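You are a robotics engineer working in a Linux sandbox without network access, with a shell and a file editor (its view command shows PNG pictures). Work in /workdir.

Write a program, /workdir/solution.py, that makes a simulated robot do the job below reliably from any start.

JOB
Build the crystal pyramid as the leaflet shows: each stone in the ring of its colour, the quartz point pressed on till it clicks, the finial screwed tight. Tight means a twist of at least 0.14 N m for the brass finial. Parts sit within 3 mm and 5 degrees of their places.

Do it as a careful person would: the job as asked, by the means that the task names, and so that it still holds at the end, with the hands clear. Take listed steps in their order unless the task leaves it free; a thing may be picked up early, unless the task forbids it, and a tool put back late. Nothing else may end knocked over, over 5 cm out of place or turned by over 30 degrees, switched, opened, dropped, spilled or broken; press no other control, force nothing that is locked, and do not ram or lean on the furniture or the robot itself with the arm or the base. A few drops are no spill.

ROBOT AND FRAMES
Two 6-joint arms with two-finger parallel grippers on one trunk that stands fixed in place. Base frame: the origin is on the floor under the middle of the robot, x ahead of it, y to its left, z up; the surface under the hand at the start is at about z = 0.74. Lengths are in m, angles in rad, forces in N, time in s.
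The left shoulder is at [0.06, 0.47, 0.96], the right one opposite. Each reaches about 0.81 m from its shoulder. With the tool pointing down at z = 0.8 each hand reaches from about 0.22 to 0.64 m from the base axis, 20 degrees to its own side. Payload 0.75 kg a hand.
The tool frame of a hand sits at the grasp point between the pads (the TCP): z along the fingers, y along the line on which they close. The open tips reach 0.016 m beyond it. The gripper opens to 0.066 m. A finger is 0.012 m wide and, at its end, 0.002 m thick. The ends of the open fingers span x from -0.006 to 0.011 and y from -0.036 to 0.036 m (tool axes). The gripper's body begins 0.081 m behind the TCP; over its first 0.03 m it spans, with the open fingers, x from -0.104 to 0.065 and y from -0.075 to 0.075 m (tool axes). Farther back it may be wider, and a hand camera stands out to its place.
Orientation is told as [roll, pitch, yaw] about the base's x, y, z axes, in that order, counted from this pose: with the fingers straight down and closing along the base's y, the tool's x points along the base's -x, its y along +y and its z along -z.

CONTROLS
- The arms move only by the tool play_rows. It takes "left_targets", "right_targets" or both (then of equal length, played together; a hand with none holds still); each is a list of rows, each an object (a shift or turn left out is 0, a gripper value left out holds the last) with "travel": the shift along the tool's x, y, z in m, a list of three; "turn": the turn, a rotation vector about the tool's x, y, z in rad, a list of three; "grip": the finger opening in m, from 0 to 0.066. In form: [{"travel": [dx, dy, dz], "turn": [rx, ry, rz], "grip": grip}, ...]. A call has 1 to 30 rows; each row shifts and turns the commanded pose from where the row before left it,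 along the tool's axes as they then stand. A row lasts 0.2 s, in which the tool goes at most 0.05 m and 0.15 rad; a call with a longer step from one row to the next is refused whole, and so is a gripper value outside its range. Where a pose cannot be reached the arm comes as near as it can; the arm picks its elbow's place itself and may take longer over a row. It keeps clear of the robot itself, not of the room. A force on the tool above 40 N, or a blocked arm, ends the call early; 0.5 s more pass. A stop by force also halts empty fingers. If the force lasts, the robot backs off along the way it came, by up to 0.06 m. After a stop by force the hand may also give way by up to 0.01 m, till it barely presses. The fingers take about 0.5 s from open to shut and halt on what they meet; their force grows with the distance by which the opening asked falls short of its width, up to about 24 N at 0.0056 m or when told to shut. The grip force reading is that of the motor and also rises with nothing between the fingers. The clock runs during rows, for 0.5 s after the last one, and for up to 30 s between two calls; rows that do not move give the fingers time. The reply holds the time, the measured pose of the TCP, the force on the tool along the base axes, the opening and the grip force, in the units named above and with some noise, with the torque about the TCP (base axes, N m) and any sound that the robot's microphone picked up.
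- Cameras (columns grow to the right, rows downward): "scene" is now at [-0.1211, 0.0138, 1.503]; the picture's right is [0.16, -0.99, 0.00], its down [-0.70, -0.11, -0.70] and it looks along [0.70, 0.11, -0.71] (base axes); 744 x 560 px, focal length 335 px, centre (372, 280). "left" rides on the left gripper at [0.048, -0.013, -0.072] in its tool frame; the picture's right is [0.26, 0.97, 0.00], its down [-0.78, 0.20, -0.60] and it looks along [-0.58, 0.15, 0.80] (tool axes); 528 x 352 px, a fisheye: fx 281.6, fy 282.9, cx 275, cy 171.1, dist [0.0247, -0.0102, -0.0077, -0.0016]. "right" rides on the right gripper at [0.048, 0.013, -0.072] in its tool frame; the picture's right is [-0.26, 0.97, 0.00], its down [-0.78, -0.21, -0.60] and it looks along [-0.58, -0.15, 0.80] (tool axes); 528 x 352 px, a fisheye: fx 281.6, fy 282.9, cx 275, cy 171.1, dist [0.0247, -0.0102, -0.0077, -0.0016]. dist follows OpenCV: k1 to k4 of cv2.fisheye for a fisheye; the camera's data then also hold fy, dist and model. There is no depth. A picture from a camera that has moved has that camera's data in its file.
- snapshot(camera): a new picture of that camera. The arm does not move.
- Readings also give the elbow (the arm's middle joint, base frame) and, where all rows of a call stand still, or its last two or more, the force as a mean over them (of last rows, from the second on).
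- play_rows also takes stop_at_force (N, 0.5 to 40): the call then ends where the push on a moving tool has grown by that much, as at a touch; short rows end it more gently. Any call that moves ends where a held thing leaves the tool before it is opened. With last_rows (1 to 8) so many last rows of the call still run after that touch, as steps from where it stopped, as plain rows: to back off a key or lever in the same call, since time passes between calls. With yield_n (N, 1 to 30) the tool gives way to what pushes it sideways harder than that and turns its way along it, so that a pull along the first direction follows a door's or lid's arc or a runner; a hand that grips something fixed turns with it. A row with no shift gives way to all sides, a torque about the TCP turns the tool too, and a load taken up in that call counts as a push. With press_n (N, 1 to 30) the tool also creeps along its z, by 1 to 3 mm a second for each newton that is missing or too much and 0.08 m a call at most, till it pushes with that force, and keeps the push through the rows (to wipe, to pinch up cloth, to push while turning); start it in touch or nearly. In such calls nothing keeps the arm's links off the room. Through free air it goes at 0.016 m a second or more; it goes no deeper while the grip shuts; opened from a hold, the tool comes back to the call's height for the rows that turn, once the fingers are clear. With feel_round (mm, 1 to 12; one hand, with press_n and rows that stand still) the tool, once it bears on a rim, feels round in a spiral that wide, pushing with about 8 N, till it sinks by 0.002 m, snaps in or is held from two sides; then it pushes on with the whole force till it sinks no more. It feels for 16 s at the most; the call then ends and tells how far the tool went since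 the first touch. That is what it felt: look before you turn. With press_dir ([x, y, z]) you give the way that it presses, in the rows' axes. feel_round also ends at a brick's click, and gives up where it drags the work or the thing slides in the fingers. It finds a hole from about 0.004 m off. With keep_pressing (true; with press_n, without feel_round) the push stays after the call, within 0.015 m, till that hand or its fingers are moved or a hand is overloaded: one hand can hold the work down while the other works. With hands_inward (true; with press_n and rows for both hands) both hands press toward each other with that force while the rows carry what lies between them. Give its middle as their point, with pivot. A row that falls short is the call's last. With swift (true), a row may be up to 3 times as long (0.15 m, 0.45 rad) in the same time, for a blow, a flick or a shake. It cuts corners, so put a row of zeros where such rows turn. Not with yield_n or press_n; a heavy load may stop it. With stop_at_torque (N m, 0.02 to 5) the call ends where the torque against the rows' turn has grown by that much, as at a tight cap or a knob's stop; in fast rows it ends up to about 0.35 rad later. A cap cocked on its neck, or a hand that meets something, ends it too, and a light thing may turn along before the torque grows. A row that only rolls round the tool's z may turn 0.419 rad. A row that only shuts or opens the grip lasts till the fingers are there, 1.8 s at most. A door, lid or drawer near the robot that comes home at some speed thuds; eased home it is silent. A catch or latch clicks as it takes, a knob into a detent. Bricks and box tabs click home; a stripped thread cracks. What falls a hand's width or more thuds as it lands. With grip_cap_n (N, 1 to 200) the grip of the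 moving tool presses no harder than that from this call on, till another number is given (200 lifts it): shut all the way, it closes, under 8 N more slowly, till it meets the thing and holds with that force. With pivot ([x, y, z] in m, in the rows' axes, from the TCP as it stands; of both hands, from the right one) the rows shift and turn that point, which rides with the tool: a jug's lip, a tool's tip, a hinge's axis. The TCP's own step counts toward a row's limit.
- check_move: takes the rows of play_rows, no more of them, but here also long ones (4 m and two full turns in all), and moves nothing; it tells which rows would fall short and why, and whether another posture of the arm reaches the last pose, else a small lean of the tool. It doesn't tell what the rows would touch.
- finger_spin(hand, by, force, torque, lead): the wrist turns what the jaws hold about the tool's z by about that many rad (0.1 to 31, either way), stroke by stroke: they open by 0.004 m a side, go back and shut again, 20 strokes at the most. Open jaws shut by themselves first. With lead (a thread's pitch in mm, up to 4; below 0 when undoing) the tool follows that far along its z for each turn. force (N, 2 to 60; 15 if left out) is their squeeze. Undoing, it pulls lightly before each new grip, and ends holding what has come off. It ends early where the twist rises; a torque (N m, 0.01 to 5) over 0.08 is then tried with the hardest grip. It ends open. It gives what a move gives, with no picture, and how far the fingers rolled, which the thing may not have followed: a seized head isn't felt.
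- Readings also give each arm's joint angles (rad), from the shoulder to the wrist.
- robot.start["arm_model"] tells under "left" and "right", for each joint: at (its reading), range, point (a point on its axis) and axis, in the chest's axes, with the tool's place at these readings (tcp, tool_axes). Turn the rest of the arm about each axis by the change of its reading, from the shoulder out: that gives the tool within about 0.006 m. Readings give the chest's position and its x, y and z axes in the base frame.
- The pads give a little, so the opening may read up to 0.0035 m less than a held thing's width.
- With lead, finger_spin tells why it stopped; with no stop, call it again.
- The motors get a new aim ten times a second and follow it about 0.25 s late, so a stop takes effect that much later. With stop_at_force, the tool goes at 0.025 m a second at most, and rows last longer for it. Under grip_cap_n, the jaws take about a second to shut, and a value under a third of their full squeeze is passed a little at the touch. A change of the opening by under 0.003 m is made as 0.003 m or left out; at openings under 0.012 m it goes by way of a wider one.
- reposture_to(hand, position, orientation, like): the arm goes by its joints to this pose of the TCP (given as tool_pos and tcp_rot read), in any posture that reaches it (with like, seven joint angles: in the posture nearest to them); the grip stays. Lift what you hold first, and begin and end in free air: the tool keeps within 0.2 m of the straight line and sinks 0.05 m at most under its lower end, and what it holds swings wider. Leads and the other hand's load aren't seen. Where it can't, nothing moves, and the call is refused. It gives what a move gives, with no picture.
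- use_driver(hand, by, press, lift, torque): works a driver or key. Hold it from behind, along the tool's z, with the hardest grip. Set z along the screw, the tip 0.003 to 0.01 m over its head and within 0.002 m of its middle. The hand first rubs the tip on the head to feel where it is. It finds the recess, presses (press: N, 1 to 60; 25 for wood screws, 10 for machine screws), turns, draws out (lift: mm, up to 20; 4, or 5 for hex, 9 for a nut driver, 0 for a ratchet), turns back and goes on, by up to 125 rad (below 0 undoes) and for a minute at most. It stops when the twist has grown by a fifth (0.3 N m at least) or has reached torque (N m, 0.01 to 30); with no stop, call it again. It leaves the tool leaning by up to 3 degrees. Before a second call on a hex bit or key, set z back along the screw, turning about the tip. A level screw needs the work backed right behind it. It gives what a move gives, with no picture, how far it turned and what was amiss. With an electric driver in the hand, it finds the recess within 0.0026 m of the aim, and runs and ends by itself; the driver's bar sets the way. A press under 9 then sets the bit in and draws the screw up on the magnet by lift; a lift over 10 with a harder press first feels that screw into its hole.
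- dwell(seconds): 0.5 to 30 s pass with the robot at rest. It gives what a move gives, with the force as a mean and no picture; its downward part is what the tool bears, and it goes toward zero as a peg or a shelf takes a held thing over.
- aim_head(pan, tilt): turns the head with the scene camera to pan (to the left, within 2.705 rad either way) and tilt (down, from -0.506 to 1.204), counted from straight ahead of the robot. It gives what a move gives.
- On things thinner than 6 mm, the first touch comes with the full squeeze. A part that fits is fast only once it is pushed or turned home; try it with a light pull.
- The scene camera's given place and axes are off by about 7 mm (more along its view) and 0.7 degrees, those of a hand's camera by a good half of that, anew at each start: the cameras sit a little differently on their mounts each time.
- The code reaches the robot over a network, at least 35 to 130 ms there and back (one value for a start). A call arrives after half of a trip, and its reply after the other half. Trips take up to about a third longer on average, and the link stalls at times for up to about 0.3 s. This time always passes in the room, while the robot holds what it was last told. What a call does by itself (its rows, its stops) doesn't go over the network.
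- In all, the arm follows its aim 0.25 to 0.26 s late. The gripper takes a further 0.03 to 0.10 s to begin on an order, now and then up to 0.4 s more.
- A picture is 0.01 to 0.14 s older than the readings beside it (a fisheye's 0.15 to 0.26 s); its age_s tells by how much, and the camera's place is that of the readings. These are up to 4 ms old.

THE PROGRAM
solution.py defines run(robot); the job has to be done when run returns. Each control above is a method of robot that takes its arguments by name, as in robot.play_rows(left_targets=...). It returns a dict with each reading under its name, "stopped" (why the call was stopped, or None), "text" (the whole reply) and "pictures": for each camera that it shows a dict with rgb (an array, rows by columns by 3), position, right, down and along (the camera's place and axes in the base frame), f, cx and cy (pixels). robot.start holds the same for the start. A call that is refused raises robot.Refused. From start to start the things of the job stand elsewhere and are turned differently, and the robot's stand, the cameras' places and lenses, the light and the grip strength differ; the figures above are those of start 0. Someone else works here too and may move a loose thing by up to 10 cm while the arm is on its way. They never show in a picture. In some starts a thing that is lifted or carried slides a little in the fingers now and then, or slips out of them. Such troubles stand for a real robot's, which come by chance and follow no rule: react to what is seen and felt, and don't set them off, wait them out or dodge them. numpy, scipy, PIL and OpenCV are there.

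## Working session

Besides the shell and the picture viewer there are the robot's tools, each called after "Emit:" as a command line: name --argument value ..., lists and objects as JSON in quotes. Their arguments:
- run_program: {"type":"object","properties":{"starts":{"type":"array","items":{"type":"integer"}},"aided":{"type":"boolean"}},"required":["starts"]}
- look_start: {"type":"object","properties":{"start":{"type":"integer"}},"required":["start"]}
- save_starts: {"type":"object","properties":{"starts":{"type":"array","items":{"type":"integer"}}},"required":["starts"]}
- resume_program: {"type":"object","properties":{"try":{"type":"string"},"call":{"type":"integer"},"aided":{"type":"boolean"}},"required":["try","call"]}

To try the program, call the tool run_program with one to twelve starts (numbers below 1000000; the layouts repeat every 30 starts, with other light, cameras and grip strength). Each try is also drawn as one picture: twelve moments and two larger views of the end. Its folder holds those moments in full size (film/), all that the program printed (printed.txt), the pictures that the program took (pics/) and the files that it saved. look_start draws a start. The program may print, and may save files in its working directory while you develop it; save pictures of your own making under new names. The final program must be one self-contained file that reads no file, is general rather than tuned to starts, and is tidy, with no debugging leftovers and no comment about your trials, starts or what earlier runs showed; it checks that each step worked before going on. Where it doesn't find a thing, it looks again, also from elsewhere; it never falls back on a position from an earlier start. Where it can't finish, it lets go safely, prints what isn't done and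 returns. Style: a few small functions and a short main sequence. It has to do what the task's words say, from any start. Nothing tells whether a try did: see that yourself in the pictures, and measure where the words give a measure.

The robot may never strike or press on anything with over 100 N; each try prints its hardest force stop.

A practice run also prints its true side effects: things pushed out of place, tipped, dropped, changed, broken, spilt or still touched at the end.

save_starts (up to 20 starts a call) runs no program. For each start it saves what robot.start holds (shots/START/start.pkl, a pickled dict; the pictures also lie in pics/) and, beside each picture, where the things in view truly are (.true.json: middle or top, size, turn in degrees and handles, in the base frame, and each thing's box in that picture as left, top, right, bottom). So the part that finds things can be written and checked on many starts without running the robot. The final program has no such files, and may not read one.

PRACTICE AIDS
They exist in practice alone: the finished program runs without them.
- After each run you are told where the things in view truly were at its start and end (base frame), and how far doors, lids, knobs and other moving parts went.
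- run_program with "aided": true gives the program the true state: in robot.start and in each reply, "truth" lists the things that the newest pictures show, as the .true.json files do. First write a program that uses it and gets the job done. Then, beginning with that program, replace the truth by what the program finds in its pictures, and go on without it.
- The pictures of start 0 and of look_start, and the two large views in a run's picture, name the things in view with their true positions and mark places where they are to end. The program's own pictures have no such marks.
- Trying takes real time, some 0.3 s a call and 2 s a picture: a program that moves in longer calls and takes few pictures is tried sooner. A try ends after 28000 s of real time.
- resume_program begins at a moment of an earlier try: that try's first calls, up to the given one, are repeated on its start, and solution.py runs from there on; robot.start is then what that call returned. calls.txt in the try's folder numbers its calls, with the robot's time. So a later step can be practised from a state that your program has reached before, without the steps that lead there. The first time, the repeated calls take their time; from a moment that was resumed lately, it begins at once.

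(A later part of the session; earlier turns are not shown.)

```bash
cd /workdir && wc -l src/*.py && cat src/a_poses.py src/b_shapes.py src/c_kit.py
```

```text
   90 src/a_poses.py
  163 src/b_shapes.py
  107 src/c_kit.py
  194 src/d_vision.py
   98 src/e_survey.py
  195 src/f_arm.py
   76 src/g_calib.py
  214 src/h_bench.py
  166 src/i_plan.py
  308 src/j_moves.py
  197 src/k_job.py
 1808 total
"""Builds the crystal pyramid.

Lengths are in metres unless a table says millimetres; poses are 4x4 matrices in the base frame.
"""
import collections
import contextlib
import copy
import itertools

import cv2
import numpy as np
from numpy.linalg import inv, norm
from scipy.linalg import block_diag
from scipy.ndimage import gaussian_filter, map_coordinates
from scipy.optimize import least_squares
from scipy.spatial import KDTree
from scipy.spatial.transform import Rotation

TABLE = 0.74
MM = 0.001
DOWN = np.diag([-1.0, 1, -1, 1])


class Trouble(Exception):
    """A step did not work."""


# ---------------------------------------------------------------------------------------------- poses

def frame(place=(0, 0, 0), turn=(0, 0, 0)):
    pose = np.eye(4)
    pose[:3, :3] = cv2.Rodrigues(np.array(turn, float))[0]
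    pose[:3, 3] = place
    return pose


def yawed(angle, place=(0, 0, 0)):
    return frame(place, (0, 0, angle))


def pitched(angle, place=(0, 0, 0)):
    return frame(place, (0, angle, 0))


def pointing(azimuth, tilt, place=(0, 0, 0)):
    """A tool pose whose camera faces the azimuth, with the fingers tilted from straight down towards it."""
    return yawed(azimuth, place) @ pitched(-tilt) @ DOWN


def raised(pose, height):
    return frame((0, 0, height)) @ pose


def screw(pose):
    """The shift and the rotation vector of a pose, as six numbers."""
    return np.r_[pose[:3, 3], Rotation.from_matrix(pose[:3, :3]).as_rotvec()]


def between(start, end, step):
    """Poses along the straight way from start to end, a step or less apart."""
    change = screw(inv(start) @ end)
    count = int(max(norm(change[:3]), 0.15 * norm(change[3:])) / step) + 1
    return [start @ frame(change[:3] * k / count, change[3:] * k / count) for k in range(1, count + 1)]


def carry(pose, points):
    return points @ pose[:3, :3].T + pose[:3, 3]


def unit(vectors):
    return vectors / np.maximum(norm(vectors, axis=-1, keepdims=True), 1e-12)


def heading(vector):
    return np.arctan2(vector[1], vector[0])


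def turns(count, span=2 * np.pi):
    return [yawed(span * k / count) for k in range(count)]


def ring(radius, count):
    angles = (np.arange(count) + 0.5) * 2 * np.pi / count
    return radius * np.c_[np.cos(angles), np.sin(angles), np.zeros(count)]


def fourfold(x, y, z=0.0):
    return [carry(turn, np.array([x, y, z])) for turn in turns(4)]


# ---------------------------------------------------------------------------------------------- shapes

class Shape:
    """A rigid thing, given in millimetres: cone frusta, and edges and colours on its flat faces."""

    def __init__(self, solids=(), marks=(), spots=(), slab=None):
        self.colours = [solid[0] for solid in solids]
        self.solids = np.array([np.r_[a, b, ra, rb] for _, a, b, ra, rb in solids]).reshape(-1, 8) * MM
        self.marks = np.concatenate([np.zeros((0, 6)), *marks]) * MM
        self.rims = np.concatenate([np.zeros((0, 6)), *map(rim_edges, self.solids)])
        self.skin = np.concatenate([np.zeros((0, 3)), *map(skin_points, self.solids)])
        self.spots = [(colour, np.array(place) * MM) for colour, place in spots]
        self.blocks = [] if slab is None else [box_planes(*slab[:4], 0, slab[4]) * (1, 1, 1, MM)]
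        if slab is not None:
            self.skin = np.r_[self.skin, block_points(*np.array(slab) * MM)]
        if not spots:
            self.spots = [(colour, place) for colour, solid in zip(self.colours, self.solids) for place in core_points(solid)]

    def hides(self, eye, rays, margin):
        return meets_solids(self.solids, eye, rays, margin) | meets_blocks(self.blocks, eye, rays)


def lathe(colour, profile, at=(0, 0)):
    """Frusta through a list of (height, radius)."""
    return [(colour, (*at[:2], z0), (*at[:2], z1), r0, r1) for (z0, r0), (z1, r1) in zip(profile, profile[1:]) if z1 > z0]


def dome(height, radius, start=0.0):
    return [(height + radius * np.sin(a), radius * np.cos(a)) for a in np.arange(start, np.pi / 2 + 0.01, np.pi / 12)]


def circle(centre, radius, count=20):
    """Edge samples: rows of place and direction."""
    around = ring(1.0, count)
    return np.c_[centre + radius * around, np.cross((0, 0, 1), around)]


def polygon(corners, count=24):
    steps = np.linspace(0.04, 0.96, count)[:, None]
    return np.concatenate([np.c_[a + steps * (b - a), np.tile(unit(b - a), (count, 1))]
                           for a, b in zip(np.array(corners, float), np.roll(corners, -1, 0))])


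def axes_of(solid):
    axis = unit(solid[3:6] - solid[:3])
    across = unit(np.cross(axis, (0, 1, 0) if abs(axis[2]) > 0.9 else (0, 0, 1)))
    return np.array([across, np.cross(axis, across), axis])


def rim_edges(solid):
    axes = axes_of(solid)
    rims = [(end, circle(0, radius, int(radius / 0.0003) + 1)) for end, radius in ((solid[:3], solid[6]), (solid[3:6], solid[7]))]
    return np.concatenate([np.c_[end + rim[:, :3] @ axes, rim[:, 3:] @ axes] for end, rim in rims])


def sections(solid, spacing):
    count = int(norm(solid[3:6] - solid[:3]) / spacing) + 1
    for share in (np.arange(count) + 0.5) / count:
        yield solid[:3] + share * (solid[3:6] - solid[:3]), solid[6] + share * (solid[7] - solid[6])


def skin_points(solid):
    return np.concatenate([middle + ring(radius, 5 + int(radius / 0.0015)) @ axes_of(solid) for middle, radius in sections(solid, 0.005)])


def core_points(solid):
    return np.concatenate([middle + ring(0.7 * radius, int(radius / 0.002)) @ axes_of(solid) if radius > 0.007 else middle[None]
                           for middle, radius in sections(solid, 0.012)])


def slab_points(x0, x1, y0, y1, top, spacing=0.007):
    xs, ys = np.meshgrid(*[np.linspace(a, b, int((b - a) / spacing) + 2) for a, b in ((x0, x1), (y0, y1))])
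    return np.c_[xs.ravel(), ys.ravel(), np.full(xs.size, top)]


def block_points(x0, x1, y0, y1, top):
    lid = slab_points(x0, x1, y0, y1, top)
    rim = lid[np.isin(lid[:, 0], (x0, x1)) | np.isin(lid[:, 1], (y0, y1))]
    return np.concatenate([lid] + [rim * (1, 1, share) for share in (0.1, 0.4, 0.7)])


def meets_solids(solids, eye, rays, margin=0.0):
    """Tells which of the stretches from eye to eye + ray pass through a frustum."""
    span = solids[:, 3:6] - solids[:, :3]
    length, axis, start = norm(span, axis=1), unit(span), eye - solids[:, :3]
    slope = (solids[:, 7] - solids[:, 6]) / length
    height, rise = (start * axis).sum(1), rays @ axis.T + 1e-12
    radius = solids[:, 6] + slope * height + margin
    a = (rays * rays).sum(1)[:, None] - rise ** 2 * (1 + slope ** 2)
    b = rays @ start.T - rise * (height + slope * radius)
    c = (start * start).sum(1) - height ** 2 - radius ** 2
    ends = (-margin - height) / rise, (length + margin - height) / rise
    first, last = np.maximum(np.minimum(*ends), 0), np.minimum(np.maximum(*ends), 1)
    nearest = np.clip(-b / (a + 1e-15), first, last)
    inside = np.min([(a * t + 2 * b) * t + c for t in (first, last, nearest)], 0) < 0
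    return (inside & (first < last)).any(1)


def side_edges(solid, eye):
    """The two lines along which a frustum's outline runs, seen from the eye."""
    axes, span = axes_of(solid), solid[3:6] - solid[:3]
    x, y, z = axes @ (eye - solid[:3])
    touch = (solid[6] + (solid[7] - solid[6]) / norm(span) * z) / max(np.hypot(x, y), 1e-9)
    if abs(touch) >= 1:
        return np.zeros((0, 6))
    angles = np.arctan2(y, x) + np.array([1, -1]) * np.arccos(touch)
    out = np.c_[np.cos(angles), np.sin(angles)] @ axes[:2]
    return np.concatenate([np.c_[middle + radius * out, unit(span + (solid[7] - solid[6]) * out)]
                           for middle, radius in sections(solid, 0.002)])


def box_planes(x0, x1, y0, y1, z0, z1):
    """A box as rows of outward normal and offset, in millimetres."""
    return np.c_[np.r_[-np.eye(3), np.eye(3)], [-x0, -y0, -z0, x1, y1, z1]]


def box_edges(box):
    """Points along the edges of a box that is given in millimetres."""
    points = np.array(list(itertools.product(*(np.linspace(*box[k:k + 2], 7) for k in (0, 2, 4)))))
    return points[((points == box[::2]) | (points == box[1::2])).sum(1) >= 2] * MM


HAND_BOXES = [(-21, 21, -76, 76, -112, -81), (-32, 36, -40, 40, -260, -94), (20, 50, -17, 17, -92, -81), (-106, -20, -30, 30, -150, -100)]
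FINGER_BOXES = [(-8, 12, -22, 22, -5, 17), (-20, 28, -40, 40, -81, -25)]
CAMERA_BOX = (-8, 8, -8, 8, -18, -3)
MOUNTS = {1: frame((0.0483, -0.0128, -0.0724), (-0.544, -0.4186, 1.2642)),
          -1: frame((0.0483, 0.0128, -0.0724), (-0.4487, -0.5822, 1.759))}
HAND_EDGES = np.concatenate([*map(box_edges, HAND_BOXES), *(carry(mount, box_edges(CAMERA_BOX))[::3] for mount in MOUNTS.values())])


def hand_blocks(opening, side=1):
    """The left (1) or right (-1) hand as convex blocks in the tool frame; the first four are the fingers."""
    blocks = []
    for finger in (1, -1):
        inner = (0, -1, -0.1, -1.3)
        wedge = [inner, (-1, 0, 0.365, 7.4), (1, 0, 0.39, 11.6), (0, 1, 0.47, 10.4), *box_planes(-25, 30, -1, 26, -81, 17)]
        knuckle = [inner, (1, 0, 0.9, 0), *box_planes(-20, 30.5, 0, 26, -81, -24)]
        for planes in (np.array(wedge, float), np.array(knuckle, float)):
            planes[:, 3] += planes[:, 1] * opening / 2 / MM
            blocks.append(planes * (1, finger, 1, 1))
    camera = box_planes(*CAMERA_BOX)[:, :3] @ MOUNTS[side][:3, :3].T
    blocks += [*(box_planes(*box) for box in HAND_BOXES), np.c_[camera, box_planes(*CAMERA_BOX)[:, 3] + camera @ MOUNTS[side][:3, 3] / MM]]
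    return [planes * (1, 1, 1, MM) / norm(planes[:, :3], axis=1, keepdims=True) for planes in blocks]


def meets_blocks(blocks, eye, rays, margin=0.0):
    """Tells which of the stretches from eye to eye + ray pass through a convex block."""
    met = np.zeros(len(rays), bool)
    for planes in blocks:
        rate = rays @ planes[:, :3].T + 1e-12
        crossing = (planes[:, 3] + margin - planes[:, :3] @ eye) / rate
        met |= np.where(rate < 0, crossing, 0).max(1).clip(0) < np.where(rate > 0, crossing, 1).min(1).clip(None, 1)
    return met


def gaps_to_blocks(blocks, points):
    return np.min([(points @ planes[:, :3].T - planes[:, 3]).max(1) for planes in blocks], 0)


HAND = Shape()
HAND.blocks, HAND.skin = hand_blocks(0.02), np.concatenate([HAND_EDGES, *map(box_edges, FINGER_BOXES)])


# ---------------------------------------------------------------------------------------------- the kit

STONES = ('blue', 'pink', 'purple', 'green')
POCKETS, INNER, CORNERS = fourfold(60, 0, 26), fourfold(40, 40, 26), fourfold(72, 72, 26)
CENTRE = np.array([0, 0, 26.0])
HOLE_DEPTH, POCKET_DEPTH = 16, 9.5
RACK_SLOTS = [(0, 0, 6)] + [(0, 40 * k + 40, 6) for k in range(4)] + [(-44, 40 * k + 20, 6) for k in range(4)]


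def post(length):
    return [(0, 6), (length, 6), (length, 3.5), (length + 8, 3.5), (length + 13, 1.5)]


def square_frame(places, bar_height, bar_radius, more=()):
    """Four eyes joined by bars."""
    eyes = [solid for place in places for solid in lathe('copper', [(0, 7.6), (12, 7.6)], place)]
    ends = [np.array([x, y, bar_height]) for x, y, _ in places]
    bars = [('copper', a + 7 * unit(b - a), b - 7 * unit(b - a), bar_radius, bar_radius) for a, b in zip(ends, np.roll(ends, 1, 0))]
    return Shape(eyes + bars + list(more), [circle(np.array([x, y, 12]), 4.9, 14) for x, y, _ in places])


def tube(colour, height, radius):
    wall = ring(max(0.7 * radius, 8.3), int(radius / 2))
    return Shape(lathe(colour, [(0, radius), (height, radius)]), [circle(np.array([0, 0, height]), 6.6, 16)],
                 [(colour, place + (0, 0, level)) for level in range(4, height, 8) for place in wall])


PLINTH = Shape(
    marks=[polygon(fourfold(92, 92, 26))] + [circle(place, 6.55, 16) for place in [CENTRE, *INNER, *CORNERS]]
    + [circle(place, radius) for place in POCKETS for radius in (11.2, 15.2)],
    spots=[('walnut', place) for x, y in ((84, 84), (84, 55), (84, -55), (84, 20), (84, -20), (32, 0)) for place in fourfold(x, y, 26)]
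    + [(colour, place + 13.2 * out) for colour, place in zip(STONES, POCKETS) for out in ring(1, 6)],
    slab=(-92, 92, -92, 92, 26))
RACK = Shape(marks=[polygon([(-62, -24, 18), (22, -24, 18), (22, 190, 18), (-62, 190, 18)])], slab=(-62, 22, -24, 190, 18))
FULL_RACK = Shape([solid for slot, top in zip(RACK_SLOTS, [66] + [106] * 4 + [56] * 4)
                   for solid in lathe('brass' if top == 66 else 'copper', [(18, 6), (top, 6)], slot)],
                  [RACK.marks / MM], slab=(-62, 22, -24, 190, 18))
SPINDLE = Shape(lathe('brass', [(0, 6), (60, 6)]))
DISC, COIL = tube('black', 10, 24.9), tube('copper', 24, 9.4)
QUARTZ = Shape(lathe('brass', [(0, 9.5), (12, 9.5)]) + lathe('white', [(12, 9), (33.4, 9), (46.3, 0.3)]))
TALL_POST, SHORT_POST = Shape(lathe('copper', post(100))), Shape(lathe('copper', post(50)))
RACKED = (SPINDLE, TALL_POST, SHORT_POST)
STONE = {colour: Shape(lathe(colour, [(0, 9.4), (0.8, 9.85)] + dome(21.2, 9.85))) for colour in STONES}
TIE = square_frame(CORNERS, 6, 2.7)
PYRAMID = square_frame(INNER, 8, 2, [('copper', a, b, 3, 3) for a, b in zip(fourfold(34, 34, 8), fourfold(5, 5, 58))]
                       + lathe('copper', [(53, 9), (65, 9)]) + lathe('brass', [(65, 2.9), (76, 2.9)]))
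FINIAL = Shape(lathe('brass', [(0, 7.9), (3, 10.8), (7, 13.1), (11, 13.8), (15, 13.7), (19, 12.5), (23, 9.8), (27.5, 0.5)]))
FASTENED = (QUARTZ, FINIAL)
# What shuts each part in; for the others it is the pyramid frame.
LIDS = {SPINDLE: DISC, DISC: COIL, COIL: QUARTZ, SHORT_POST: TIE, PYRAMID: FINIAL}

PAD = frame((0.0018, 0, 0.012))
TILTS = np.radians([-90, -45, -30, -20, -10, 0, 10, 20, 30, 40, 52, 90])
PLAIN_AIMS = [pointing(0, tilt) for tilt in TILTS]
ACROSS_AIMS = [pointing(0, tilt) @ frame((0, 0, -0.003)) for tilt in (-np.pi / 2, np.pi / 2)]
SHORT_AIMS = PLAIN_AIMS + [raised(aim, rise) for aim in ACROSS_AIMS for rise in (-0.02, 0.012)]
PEG_AIMS = SHORT_AIMS + [raised(aim, 0.017) for aim in PLAIN_AIMS[2:-1]]
LONG_AIMS = PEG_AIMS + [raised(aim, rise) for aim in ACROSS_AIMS for rise in (0.035, 0.056)]
RIM_AIMS = [pointing(azimuth, tilt) for azimuth in (0, np.pi) for tilt in TILTS[1:-1]]
# The tie frame only stays level when it is gripped across a corner, with one finger wedged between two bars.
CORNER_AIMS = [frame(turn=(-lean, lean, 0)) @ pointing(azimuth, tilt)
               for azimuth in (-np.pi / 4, 3 * np.pi / 4) for lean in (0.07, 0.13) for tilt in (0, -0.2, 0.2)]


class Part:
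    """A thing of the job: how it can be gripped, where on the plinth it belongs, and where it is.

    In millimetres: pinch is the point between the pads, width what they grip, seat the place on the plinth,
    and depth the way from where the part meets its mate to its seat. It looks the same after 1 / order of a turn.
    It is seated once it rests on its mate, and fitted once it also stands straight and is fast.
    """

    def __init__(self, name, shape, pinch=(0, 0, 0), width=0, seat=(0, 0, 0), depth=0, order=24, aims=PLAIN_AIMS):
        self.name, self.shape, self.order = name, shape, order
        self.pinch, self.width, self.seat, self.depth = np.array(pinch) * MM, width * MM, frame(np.array(seat) * MM), depth * MM
        self.grips = [frame(self.pinch) @ aim @ inv(PAD) for aim in aims]
        self.stances = turns(1) if order > 4 else turns(48) if shape.blocks else turns(24, np.pi / 2)
        self.height = shape.skin[:, 2].max()
        self.pose, self.last_rest, self.shunned = None, None, []
        self.seated, self.fitted, self.fast = False, False, shape not in FASTENED

    @property
    def skin(self):
        return carry(self.pose, self.shape.skin)

    def lying(self, azimuths):
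        """The stances of a round part on its side, with its foot towards each azimuth."""
        on_side = pitched(-np.pi / 2, (self.height / 2, 0, self.shape.solids[:, 6:].max()))
        return [yawed(azimuth) @ on_side for azimuth in azimuths if self.order > 4 and self.shape is not DISC]


def kit():
    """The parts in the leaflet's order."""
    foot, sunk = 26 - HOLE_DEPTH, np.array([0, 0, HOLE_DEPTH])
    return [Part('spindle', SPINDLE, (0, 0, 30), 12, CENTRE - sunk, HOLE_DEPTH, aims=PEG_AIMS),
            Part('disc', DISC, (0, 0, 7), 50, CENTRE, foot + 34),
            Part('coil', COIL, (0, 0, 13), 18.8, (0, 0, 36), foot + 24),
            Part('quartz point', QUARTZ, (0, 0, 18), 19, (0, 0, 61.5), 8.5),
            *(Part('tall post', TALL_POST, (0, 0, 36), 12, hole - sunk, HOLE_DEPTH, aims=LONG_AIMS) for hole in INNER),
            *(Part(colour + ' stone', STONE[colour], (0, 0, 20), 19.6, pocket - (0, 0, POCKET_DEPTH), POCKET_DEPTH)
              for colour, pocket in zip(STONES, POCKETS)),
            *(Part('short post', SHORT_POST, (0, 0, 32), 12, hole - sunk, HOLE_DEPTH, aims=SHORT_AIMS) for hole in CORNERS),
            Part('tie frame', TIE, (71, 71, 5.5), 18.8, (0, 0, foot + 50), 13, order=4, aims=CORNER_AIMS),
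            Part('pyramid frame', PYRAMID, (0, 0, 61), 18, (0, 0, foot + 100), 13, order=4),
            Part('finial', FINIAL, (-1.8, 0, 13), 27.4, (0, 0, foot + 166.2), 10)]
```

```bash
cd /workdir && cat src/d_vision.py src/e_survey.py
```

```text
# ---------------------------------------------------------------------------------------------- pictures

# Colour classes against the mat: mean and spread of log(red / blue), log(red * blue / green ** 2) and log(brightness).
PALETTE = [
    ('mat', 0.00, 0.00, -0.03, 0.04, 0.025, 0.14), ('mat', 0.05, 0.00, -0.45, 0.07, 0.035, 0.25),
    ('wood', 0.34, -0.03, 0.15, 0.05, 0.03, 0.10), ('wood', 0.49, -0.03, -0.15, 0.09, 0.035, 0.18),
    ('walnut', 0.44, 0.15, -0.52, 0.10, 0.04, 0.14), ('walnut', 0.40, 0.12, -1.10, 0.15, 0.06, 0.35),
    ('black', 0.00, 0.10, -1.40, 0.16, 0.08, 0.45),
    ('white', -0.02, 0.12, 0.05, 0.06, 0.03, 0.25), ('white', -0.12, 0.15, -0.60, 0.07, 0.035, 0.22),
    ('white', 0.12, 0.10, -0.42, 0.06, 0.03, 0.20),
    ('copper', 0.50, 0.12, -0.10, 0.16, 0.05, 0.20), ('copper', 0.76, 0.16, -0.41, 0.11, 0.04, 0.20),
    ('copper', 1.00, 0.11, -0.62, 0.16, 0.06, 0.25),
    ('brass', 0.64, -0.29, 0.00, 0.18, 0.10, 0.22), ('brass', 1.12, -0.53, -0.42, 0.18, 0.08, 0.22),
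    ('blue', -0.88, 0.39, -1.08, 0.18, 0.06, 0.32), ('blue', -0.59, 0.48, -0.62, 0.16, 0.07, 0.18),
    ('pink', 0.25, 0.56, -0.10, 0.07, 0.09, 0.28), ('purple', -0.22, 0.98, -0.60, 0.09, 0.14, 0.30),
    ('green', -0.13, -0.58, -0.40, 0.10, 0.12, 0.15), ('green', -0.27, -0.88, -0.92, 0.09, 0.12, 0.28),
]
# From afar, thin copper and the wound disc blend into other browns.
BLENDS = {'copper': ('copper', 'walnut'), 'black': ('black', 'copper', 'walnut')}
CLASSES = list(dict.fromkeys(row[0] for row in PALETTE))


def sample(image, pixels):
    flat = pixels.reshape(-1, 2).astype('f4')
    padded = np.resize(flat, (len(flat) // 512 + 1, 512, 2))
    values = cv2.remap(image, padded, None, cv2.INTER_LINEAR, borderMode=cv2.BORDER_REPLICATE)
    return values.reshape(-1, *image.shape[2:])[:len(flat)].reshape(*pixels.shape[:-1], *image.shape[2:])


class Picture:
    """A picture with its lens and its camera's pose; a hand's picture also knows where the fingers are."""

    def __init__(self, data, pose, mount=None, opening=0.0):
        self.rgb, self.pose, self.mount = data['rgb'], pose, mount
        self.focal = np.array([data['f'], data.get('fy', data['f'])])
        self.centre = np.array([data['cx'], data['cy']])
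        self.fisheye = np.r_[np.array(data['dist'])[::-1], 1] if mount is not None else None
        self.circle = 1.02 * data['f'] if mount is not None else np.inf
        self.fingers = hand_blocks(opening)[:4] if mount is not None else []
        self.light = cv2.GaussianBlur((self.rgb.astype('f4') / 128) ** 2.2, (0, 0), 0.7)
        self.likeness = None

    def project(self, points):
        local = carry(inv(self.pose), points)
        if self.fisheye is None:
            return self.centre + self.focal * local[..., :2] / np.maximum(local[..., 2:], 0.01)
        angle = np.minimum(np.arctan2(norm(local[..., :2], axis=-1), local[..., 2]), 1.35)[..., None]
        return self.centre + self.focal * unit(local[..., :2]) * angle * np.polyval(self.fisheye, angle ** 2)

    def shows(self, points, others=(), margin=0.001):
        """Tells which points lie in the picture, clear of the fingers and of other things."""
        pixels, eye = self.project(points), self.pose[:3, 3]
        seen = (pixels > 4).all(1) & (pixels < np.array(self.rgb.shape[1::-1]) - 5).all(1) & (norm(pixels - self.centre, axis=1) < self.circle)
        if self.fingers:
            to_tool = self.mount @ inv(self.pose)
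            seen[seen] = ~meets_blocks(self.fingers, self.mount[:3, 3], (points[seen] - eye) @ to_tool[:3, :3].T, margin)
        rays = points - eye - 0.002 * unit(points - eye)
        for thing in others:
            seen[seen] = ~thing.shape.hides(carry(inv(thing.pose), eye), rays[seen] @ thing.pose[:3, :3], margin)
        return seen

    def clear_pixels(self):
        """The pixels that lie inside the lens's circle and clear of the fingers, as ones."""
        height, width = self.rgb.shape[:2]
        if self.fisheye is None:
            return np.ones((height, width), 'f4')
        spots = (np.mgrid[1.5:width:4, 1.5:height:4].T.reshape(-1, 2) - self.centre) / self.focal
        angles = np.linspace(0, 1.35, 50)
        angle = np.interp(norm(spots, axis=1), angles * np.polyval(self.fisheye, angles ** 2), angles)[:, None]
        clear = self.shows(carry(self.pose, 0.2 * np.c_[unit(spots) * np.sin(angle), np.cos(angle)]), margin=0.002)
        return cv2.resize(clear.reshape(-1, len(np.arange(1.5, width, 4))).astype('f4'), (width, height))

    def like(self, names):
        return self.likeness[..., [CLASSES.index(name) for name in names]].sum(2, dtype='f4') / 255

    def classify(self, mat):
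        """Works out, for each pixel, how likely each colour class is."""
        logs = np.log((cv2.GaussianBlur(self.rgb.astype('f4'), (0, 0), 0.6) + 6) / (mat + 6)).astype('f4')
        traits = logs @ np.array([[1, 1, 0.5], [0, -2, 0.5], [-1, 1, 0]], 'f4')
        odds = np.zeros((*logs.shape[:2], len(CLASSES)), 'f4')
        for name, *numbers in PALETTE:
            mean, spread = np.array(numbers, 'f4').reshape(2, 3)
            odds[..., CLASSES.index(name)] += (1 + (((traits - mean) / spread) ** 2).sum(2) / 8) ** -5.5 / spread.prod() ** 0.5
        self.likeness = (255 * odds / (odds.sum(2, keepdims=True) + 1e-3)).astype('u1')


def mat_colour(pictures):
    """The colour of the cutting mat, the least red of the large surfaces in front of the robot."""
    points = slab_points(0.33, 0.55, -0.3, 0.4, TABLE)
    colours = np.concatenate([sample(picture.rgb, picture.project(points[picture.shows(points)])) for picture in pictures]) + 6.0
    colours = colours[colours[:, 1] > 0.6 * np.median(colours[:, 1])]
    redness = np.log(colours[:, 0] / colours[:, 1])
    return np.median(colours[np.abs(redness - np.percentile(redness, 15)) < 0.035], 0) - 6


def outline(picture, shape, pose, others):
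    """The visible edge samples of a thing: places, pixels, picture normals, and whether they bound its silhouette."""
    eye = carry(inv(pose), picture.pose[:3, 3])
    edges = np.concatenate([shape.rims, *(side_edges(solid, eye) for solid in shape.solids)])
    step = unit(np.cross(edges[:, :3] - eye, edges[:, 3:]))
    hit = [meets_solids(shape.solids, eye, 3 * (edges[:, :3] + sign * 1e-4 * step - eye)) for sign in (1, -1)]
    edges[hit[0], 3:] *= -1
    marks = shape.marks[~meets_solids(shape.solids, eye, 0.99 * (shape.marks[:, :3] - eye))]
    edges = np.r_[edges[hit[0] != hit[1]], marks]
    bounds = np.arange(len(edges)) < len(edges) - len(marks)
    points = carry(pose, edges[:, :3])
    seen = picture.shows(points, others)
    points, pixels = points[seen], picture.project(points[seen])
    along = unit(picture.project(points + 1e-4 * unit(edges[seen, 3:]) @ pose[:3, :3].T) - pixels)
    return points, pixels, np.c_[-along[:, 1], along[:, 0]], bounds[seen]


def find_edges(picture, pixels, normals, radius, favour=1.0):
    """Looks along each normal for the best step in colour; gives its distance in pixels and its contrast."""
    steps = np.arange(-radius - 1, radius + 1.01, 0.5)
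    line = sample(picture.light, pixels[:, None] + normals[:, None] * steps[:, None])
    slope = norm(line[:, 2:] - line[:, :-2], axis=2)
    contrast = slope / (norm(line[:, 1:-1], axis=2) + 0.15)
    steps, rows = steps[1:-1], np.arange(len(pixels))
    peak = np.pad((slope[:, 1:-1] >= slope[:, 2:]) & (slope[:, 1:-1] >= slope[:, :-2]), ((0, 0), (1, 1)))
    merit = peak * np.minimum(contrast, 0.3) * favour * np.exp(-0.5 * (steps / radius) ** 2)
    best = merit.argmax(1).clip(1, len(steps) - 2)
    a, b, c = (slope[rows, best + k] for k in (-1, 0, 1))
    return steps[best] + 0.25 * (a - c) / np.minimum(a - 2 * b + c, -1e-9), (peak * contrast)[rows, best]


def colour_steps(picture, shape, pixels, normals, bounds, radius):
    """Along each normal, how much each place looks like the step from the thing's colours to others."""
    own = picture.like(set(shape.colours))
    steps = np.arange(-radius - 2.5, radius + 2.51, 0.5)
    line = sample(own, pixels[:, None] + normals[:, None] * steps[:, None])
    return np.where(bounds[:, None], 0.2 + line[:, :-8] * (1 - line[:, 8:]), 1)


def edge_equations(picture, shape, pose, others, radius):
    """For each edge sample: how it moves with the pose and with a blur of the outline, its miss, and its contrast."""
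    points, pixels, normals, bounds = outline(picture, shape, pose, others)
    favour = colour_steps(picture, shape, pixels, normals, bounds, radius) if shape.colours else 1.0
    shift = np.stack([((picture.project(points + 1e-6 * axis) - pixels) * normals).sum(1) / 1e-6 for axis in pose[:3, :3].T], 1)
    return np.column_stack([shift, np.cross(carry(inv(pose), points), shift), bounds, *find_edges(picture, pixels, normals, radius, favour)])


def fit(pictures, shape, prior, spread, others=(), radii=(6, 4, 3, 2, 2), about=np.eye(4)):
    """Lays a thing's edges on those in the pictures, letting it shift and turn by some spread about a frame of its own.

    Gives the pose, the share of its edges that were found, and the information matrix of the pictures.
    """
    back = about[:3, :3].T
    scaled = np.block([[back, back @ np.cross(about[:3, 3], np.eye(3))], [0 * back, back]]) / np.array(spread)[:, None]
    pose, stiffness = prior, block_diag(scaled.T @ scaled, 4)
    for radius in radii:
        rows = np.concatenate([edge_equations(picture, shape, pose, others, radius) for picture in pictures])
        slopes, misses, clear = rows[:, :7], rows[:, 7], rows[:, 8] > 0.06
        change, rough, strayed = np.zeros(7), 0.00015 * norm(slopes[:, :3], axis=1), np.r_[screw(inv(prior) @ pose), 0]
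        noise = np.hypot(0.25 * radius, rough)
        for scale in (4, 2, 1, 1, 1):
            weights = clear / (1 + ((misses - slopes @ change) / (scale * noise)) ** 2) ** 2 / (2 * noise) ** 2
            information = slopes.T @ (slopes * weights[:, None])
            change = np.linalg.solve(information + stiffness, slopes.T @ (weights * misses) - stiffness @ strayed)
        pose = pose @ frame(change[:3], change[3:6])
    found = clear & (np.abs(misses - slopes @ change) < np.hypot(0.9, 3 * rough))
    return pose, found.sum() / (len(found) + 8), information[:6, :6]


def support(pictures, shape, pose, others):
    """How much of a thing's outline the pictures bear out, less half of what they do not, in stretches of six pixels."""
    total = 0
    for picture in pictures:
        _, pixels, normals, bounds = outline(picture, shape, pose, others)
        misses, contrasts = find_edges(picture, pixels, normals, 2, colour_steps(picture, shape, pixels, normals, bounds, 2))
        found = (contrasts > 0.06) & (np.abs(misses) < 1.5)
        total += len(np.unique(pixels[found] // 6, axis=0)) - len(np.unique(pixels[~found] // 6, axis=0)) / 2
    return total


def challenge(favourite, margin, pictures, shape, starts, spread, others, pivot):
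    """Fits a thing from other starts, about a pivot. Gives the best of these fits if it beats the favourite by a margin, else that."""
    rivals = [fit(pictures, shape, start, spread, others, (18, 12, 8, 6, 4, 3, 2, 2), inv(start) @ pivot) for start in starts]
    least_match = 0.8 * colour_match(pictures, shape, favourite[0], others)
    return max([favourite] + [rival for rival in rivals if rival[1] > 0.5 and colour_match(pictures, shape, rival[0], others) >= least_match],
               key=lambda result: support(pictures, shape, result[0], others) + margin * (result is favourite))


def colour_match(pictures, shape, pose, others=()):
    """How much the pictures show a thing's own colours where it should be."""
    total, count = 0.0, 0.5
    for picture, colour in itertools.product(pictures, sorted({colour for colour, _ in shape.spots})):
        spots, eye = np.array([place for own, place in shape.spots if own == colour]), carry(inv(pose), picture.pose[:3, 3])
        points = carry(pose, spots[~meets_solids(shape.solids[np.array(shape.colours, str) != colour], eye, spots - eye)])
        likeness = sample(picture.like(BLENDS.get(colour, (colour,))), picture.project(points[picture.shows(points, others)]))
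        total, count = total + likeness.sum(), count + len(likeness)
    return total / count


class Survey:
    """The colours that several pictures show over a patch of the table, layer by layer."""
    CELL = 0.002

    def __init__(self, pictures, low, high, known=()):
        counts = np.ceil((np.array(high) - low) / self.CELL / 4).astype(int)
        self.grid = low + self.CELL * np.indices(4 * counts).transpose(1, 2, 0)
        self.coarse = self.grid[::4, ::4] + 1.5 * self.CELL
        self.views, self.layers = [(picture, self.cover(picture, known)) for picture in pictures], {}

    @staticmethod
    def cover(picture, known):
        """The pixels of a picture that neither the fingers nor a known thing hide."""
        free = picture.clear_pixels()
        if len(known):
            sizes = 0.005 * picture.focal[0] / norm(known - picture.pose[:3, 3], axis=1)
            for (u, v), size in zip(picture.project(known).round().astype(int).tolist(), np.ceil(sizes).astype(int).tolist()):
                cv2.circle(free, (u, v), size, 0, -1)
        return free

    def layer(self, level, names):
        """At one height, the mean likeness to some colour classes, and where anything was seen."""
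        if (level, names) not in self.layers:
            points = np.dstack([self.coarse, np.full(self.coarse.shape[:2], TABLE + 0.005 * level)])
            total = np.zeros(self.grid.shape, 'f4')
            for picture, free in self.views:
                where = np.dstack([picture.project(points), 1 / norm(points - picture.pose[:3, 3], axis=2).clip(0.15)]).astype('f4')
                u, v, nearness = cv2.split(cv2.resize(where, None, fx=4, fy=4))
                total += cv2.remap(np.dstack([picture.like(names) * free, free]), u, v, cv2.INTER_LINEAR) * nearness[..., None]
            self.layers[level, names] = total / (total[..., 1:] + 1)
        return self.layers[level, names]

    def gather(self, probes, doubt):
        """For each cell, the mean likeness at probes (classes, place) set about it; unseen ones count against it by the doubt."""
        sums = np.zeros(self.grid.shape, 'f4')
        for names, place in probes:
            shifts = [round(x / self.CELL) for x in place[:2]]
            target = tuple(slice(max(-k, 0), max(n - max(k, 0), 0)) for k, n in zip(shifts, sums.shape))
            source = tuple(slice(max(k, 0), max(n + min(k, 0), 0)) for k, n in zip(shifts, sums.shape))
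            sums[target] += self.layer(round(place[2] / 0.005), names)[source]
        return sums[..., 0] / (sums[..., 1] + doubt * (len(probes) - sums[..., 1]))

    def search(self, shape, stances, count=1):
        """The likeliest places of a thing in one of the stances on the table, as pairs of score and pose."""
        best, choice = np.zeros(self.grid.shape[:2], 'f4'), np.zeros(self.grid.shape[:2], int)
        for number, stance in enumerate(stances):
            own = self.gather([(BLENDS.get(colour, (colour,)), carry(stance, place)) for colour, place in shape.spots], 0.8)
            around = self.gather([(('mat', 'wood'), place) for place in halo(carry(stance, shape.skin))], 0.3)
            score = cv2.GaussianBlur(own * (0.1 + around), (0, 0), 1)
            choice[score > best] = number
            best = np.maximum(best, score)
        for _ in range(count):
            cell = np.unravel_index(best.argmax(), best.shape)
            yield best[cell], frame((*self.grid[cell], TABLE)) @ stances[choice[cell]]
            best[norm(self.grid - self.grid[cell], axis=2) < 0.025] = 0

    def volume(self, colour):
        """How much more than its surroundings each little cube over the patch has a colour in all pictures."""
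        layers = np.stack([self.layer(level, (colour,)) for level in np.arange(0, 0.2, self.CELL) / 0.005], 2)
        agreed = (layers[..., 0] / (10 - 9 * layers[..., 1])) ** 3
        return np.maximum(agreed - gaussian_filter(agreed, 6), 0)

    def roam(self, shape, count):
        """The likeliest poses of a thing that may lie anyhow: random poses are bred while the volume comes into focus."""
        colour = collections.Counter(colour for colour, _ in shape.spots).most_common(1)[0][0]
        volume, spots = self.volume(colour), np.array([place for own, place in shape.spots if own == colour]) / self.CELL
        random, odds, middle = np.random.default_rng(0), volume.ravel().astype(float) + 1e-12, spots.mean(0)
        spins = Rotation.from_quat(random.normal(size=(200000, 4)))
        places = np.array(np.unravel_index(random.choice(volume.size, len(spins), p=odds / odds.sum()), volume.shape)).T
        places = places - spins.apply(random.choice(spots - middle, len(spins)))

        def scores(blur):
            blurred, batches = gaussian_filter(volume, blur) ** 0.5, zip(np.array_split(spins.as_matrix(), 20), np.array_split(places, 20))
            return np.concatenate([map_coordinates(blurred, (turn @ (spots - middle).T + place[..., None]).swapaxes(0, 1), order=0).mean(1)
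                                   for turn, place in batches])

        kept, litter = np.argsort(-scores(2))[:400], np.linspace(0, 1, 30)[:, None]
        for blur in np.geomspace(2, 0.5, 14):
            jolts = (blur * litter * random.normal(size=(len(kept), len(litter), 6))).reshape(-1, 6)
            places = places[kept.repeat(len(litter))] + jolts[:, :3]
            spins = Rotation.from_rotvec(1.5 * jolts[:, 3:] / norm(spots - middle, axis=1).max()) * spins[kept.repeat(len(litter))]
            merits = scores(blur)
            kept = merits.reshape(len(kept), -1).argmax(1) + len(litter) * np.arange(len(kept))
        for _ in range(count):
            best = kept[merits[kept].argmax()]
            yield merits[best], frame((places[best] - spins[best].apply(middle)) * self.CELL + (*self.grid[0, 0], TABLE), spins[best].as_rotvec())
            merits[norm(places - places[best], axis=1) < 4] = 0


def halo(points):
    """Places on the table just clear of the footprint of some points."""
    (x0, y0), (x1, y1) = points[:, :2].min(0) - 0.012, points[:, :2].max(0) + 0.012
    places = slab_points(x0, x1, y0, y1, 0)
    gaps = KDTree(points[:, :2]).query(places[:, :2])[0]
    places = places[(gaps > 0.006) & (gaps < 0.014)]
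    return places[np.random.RandomState(0).permutation(len(places))[:28]]
```

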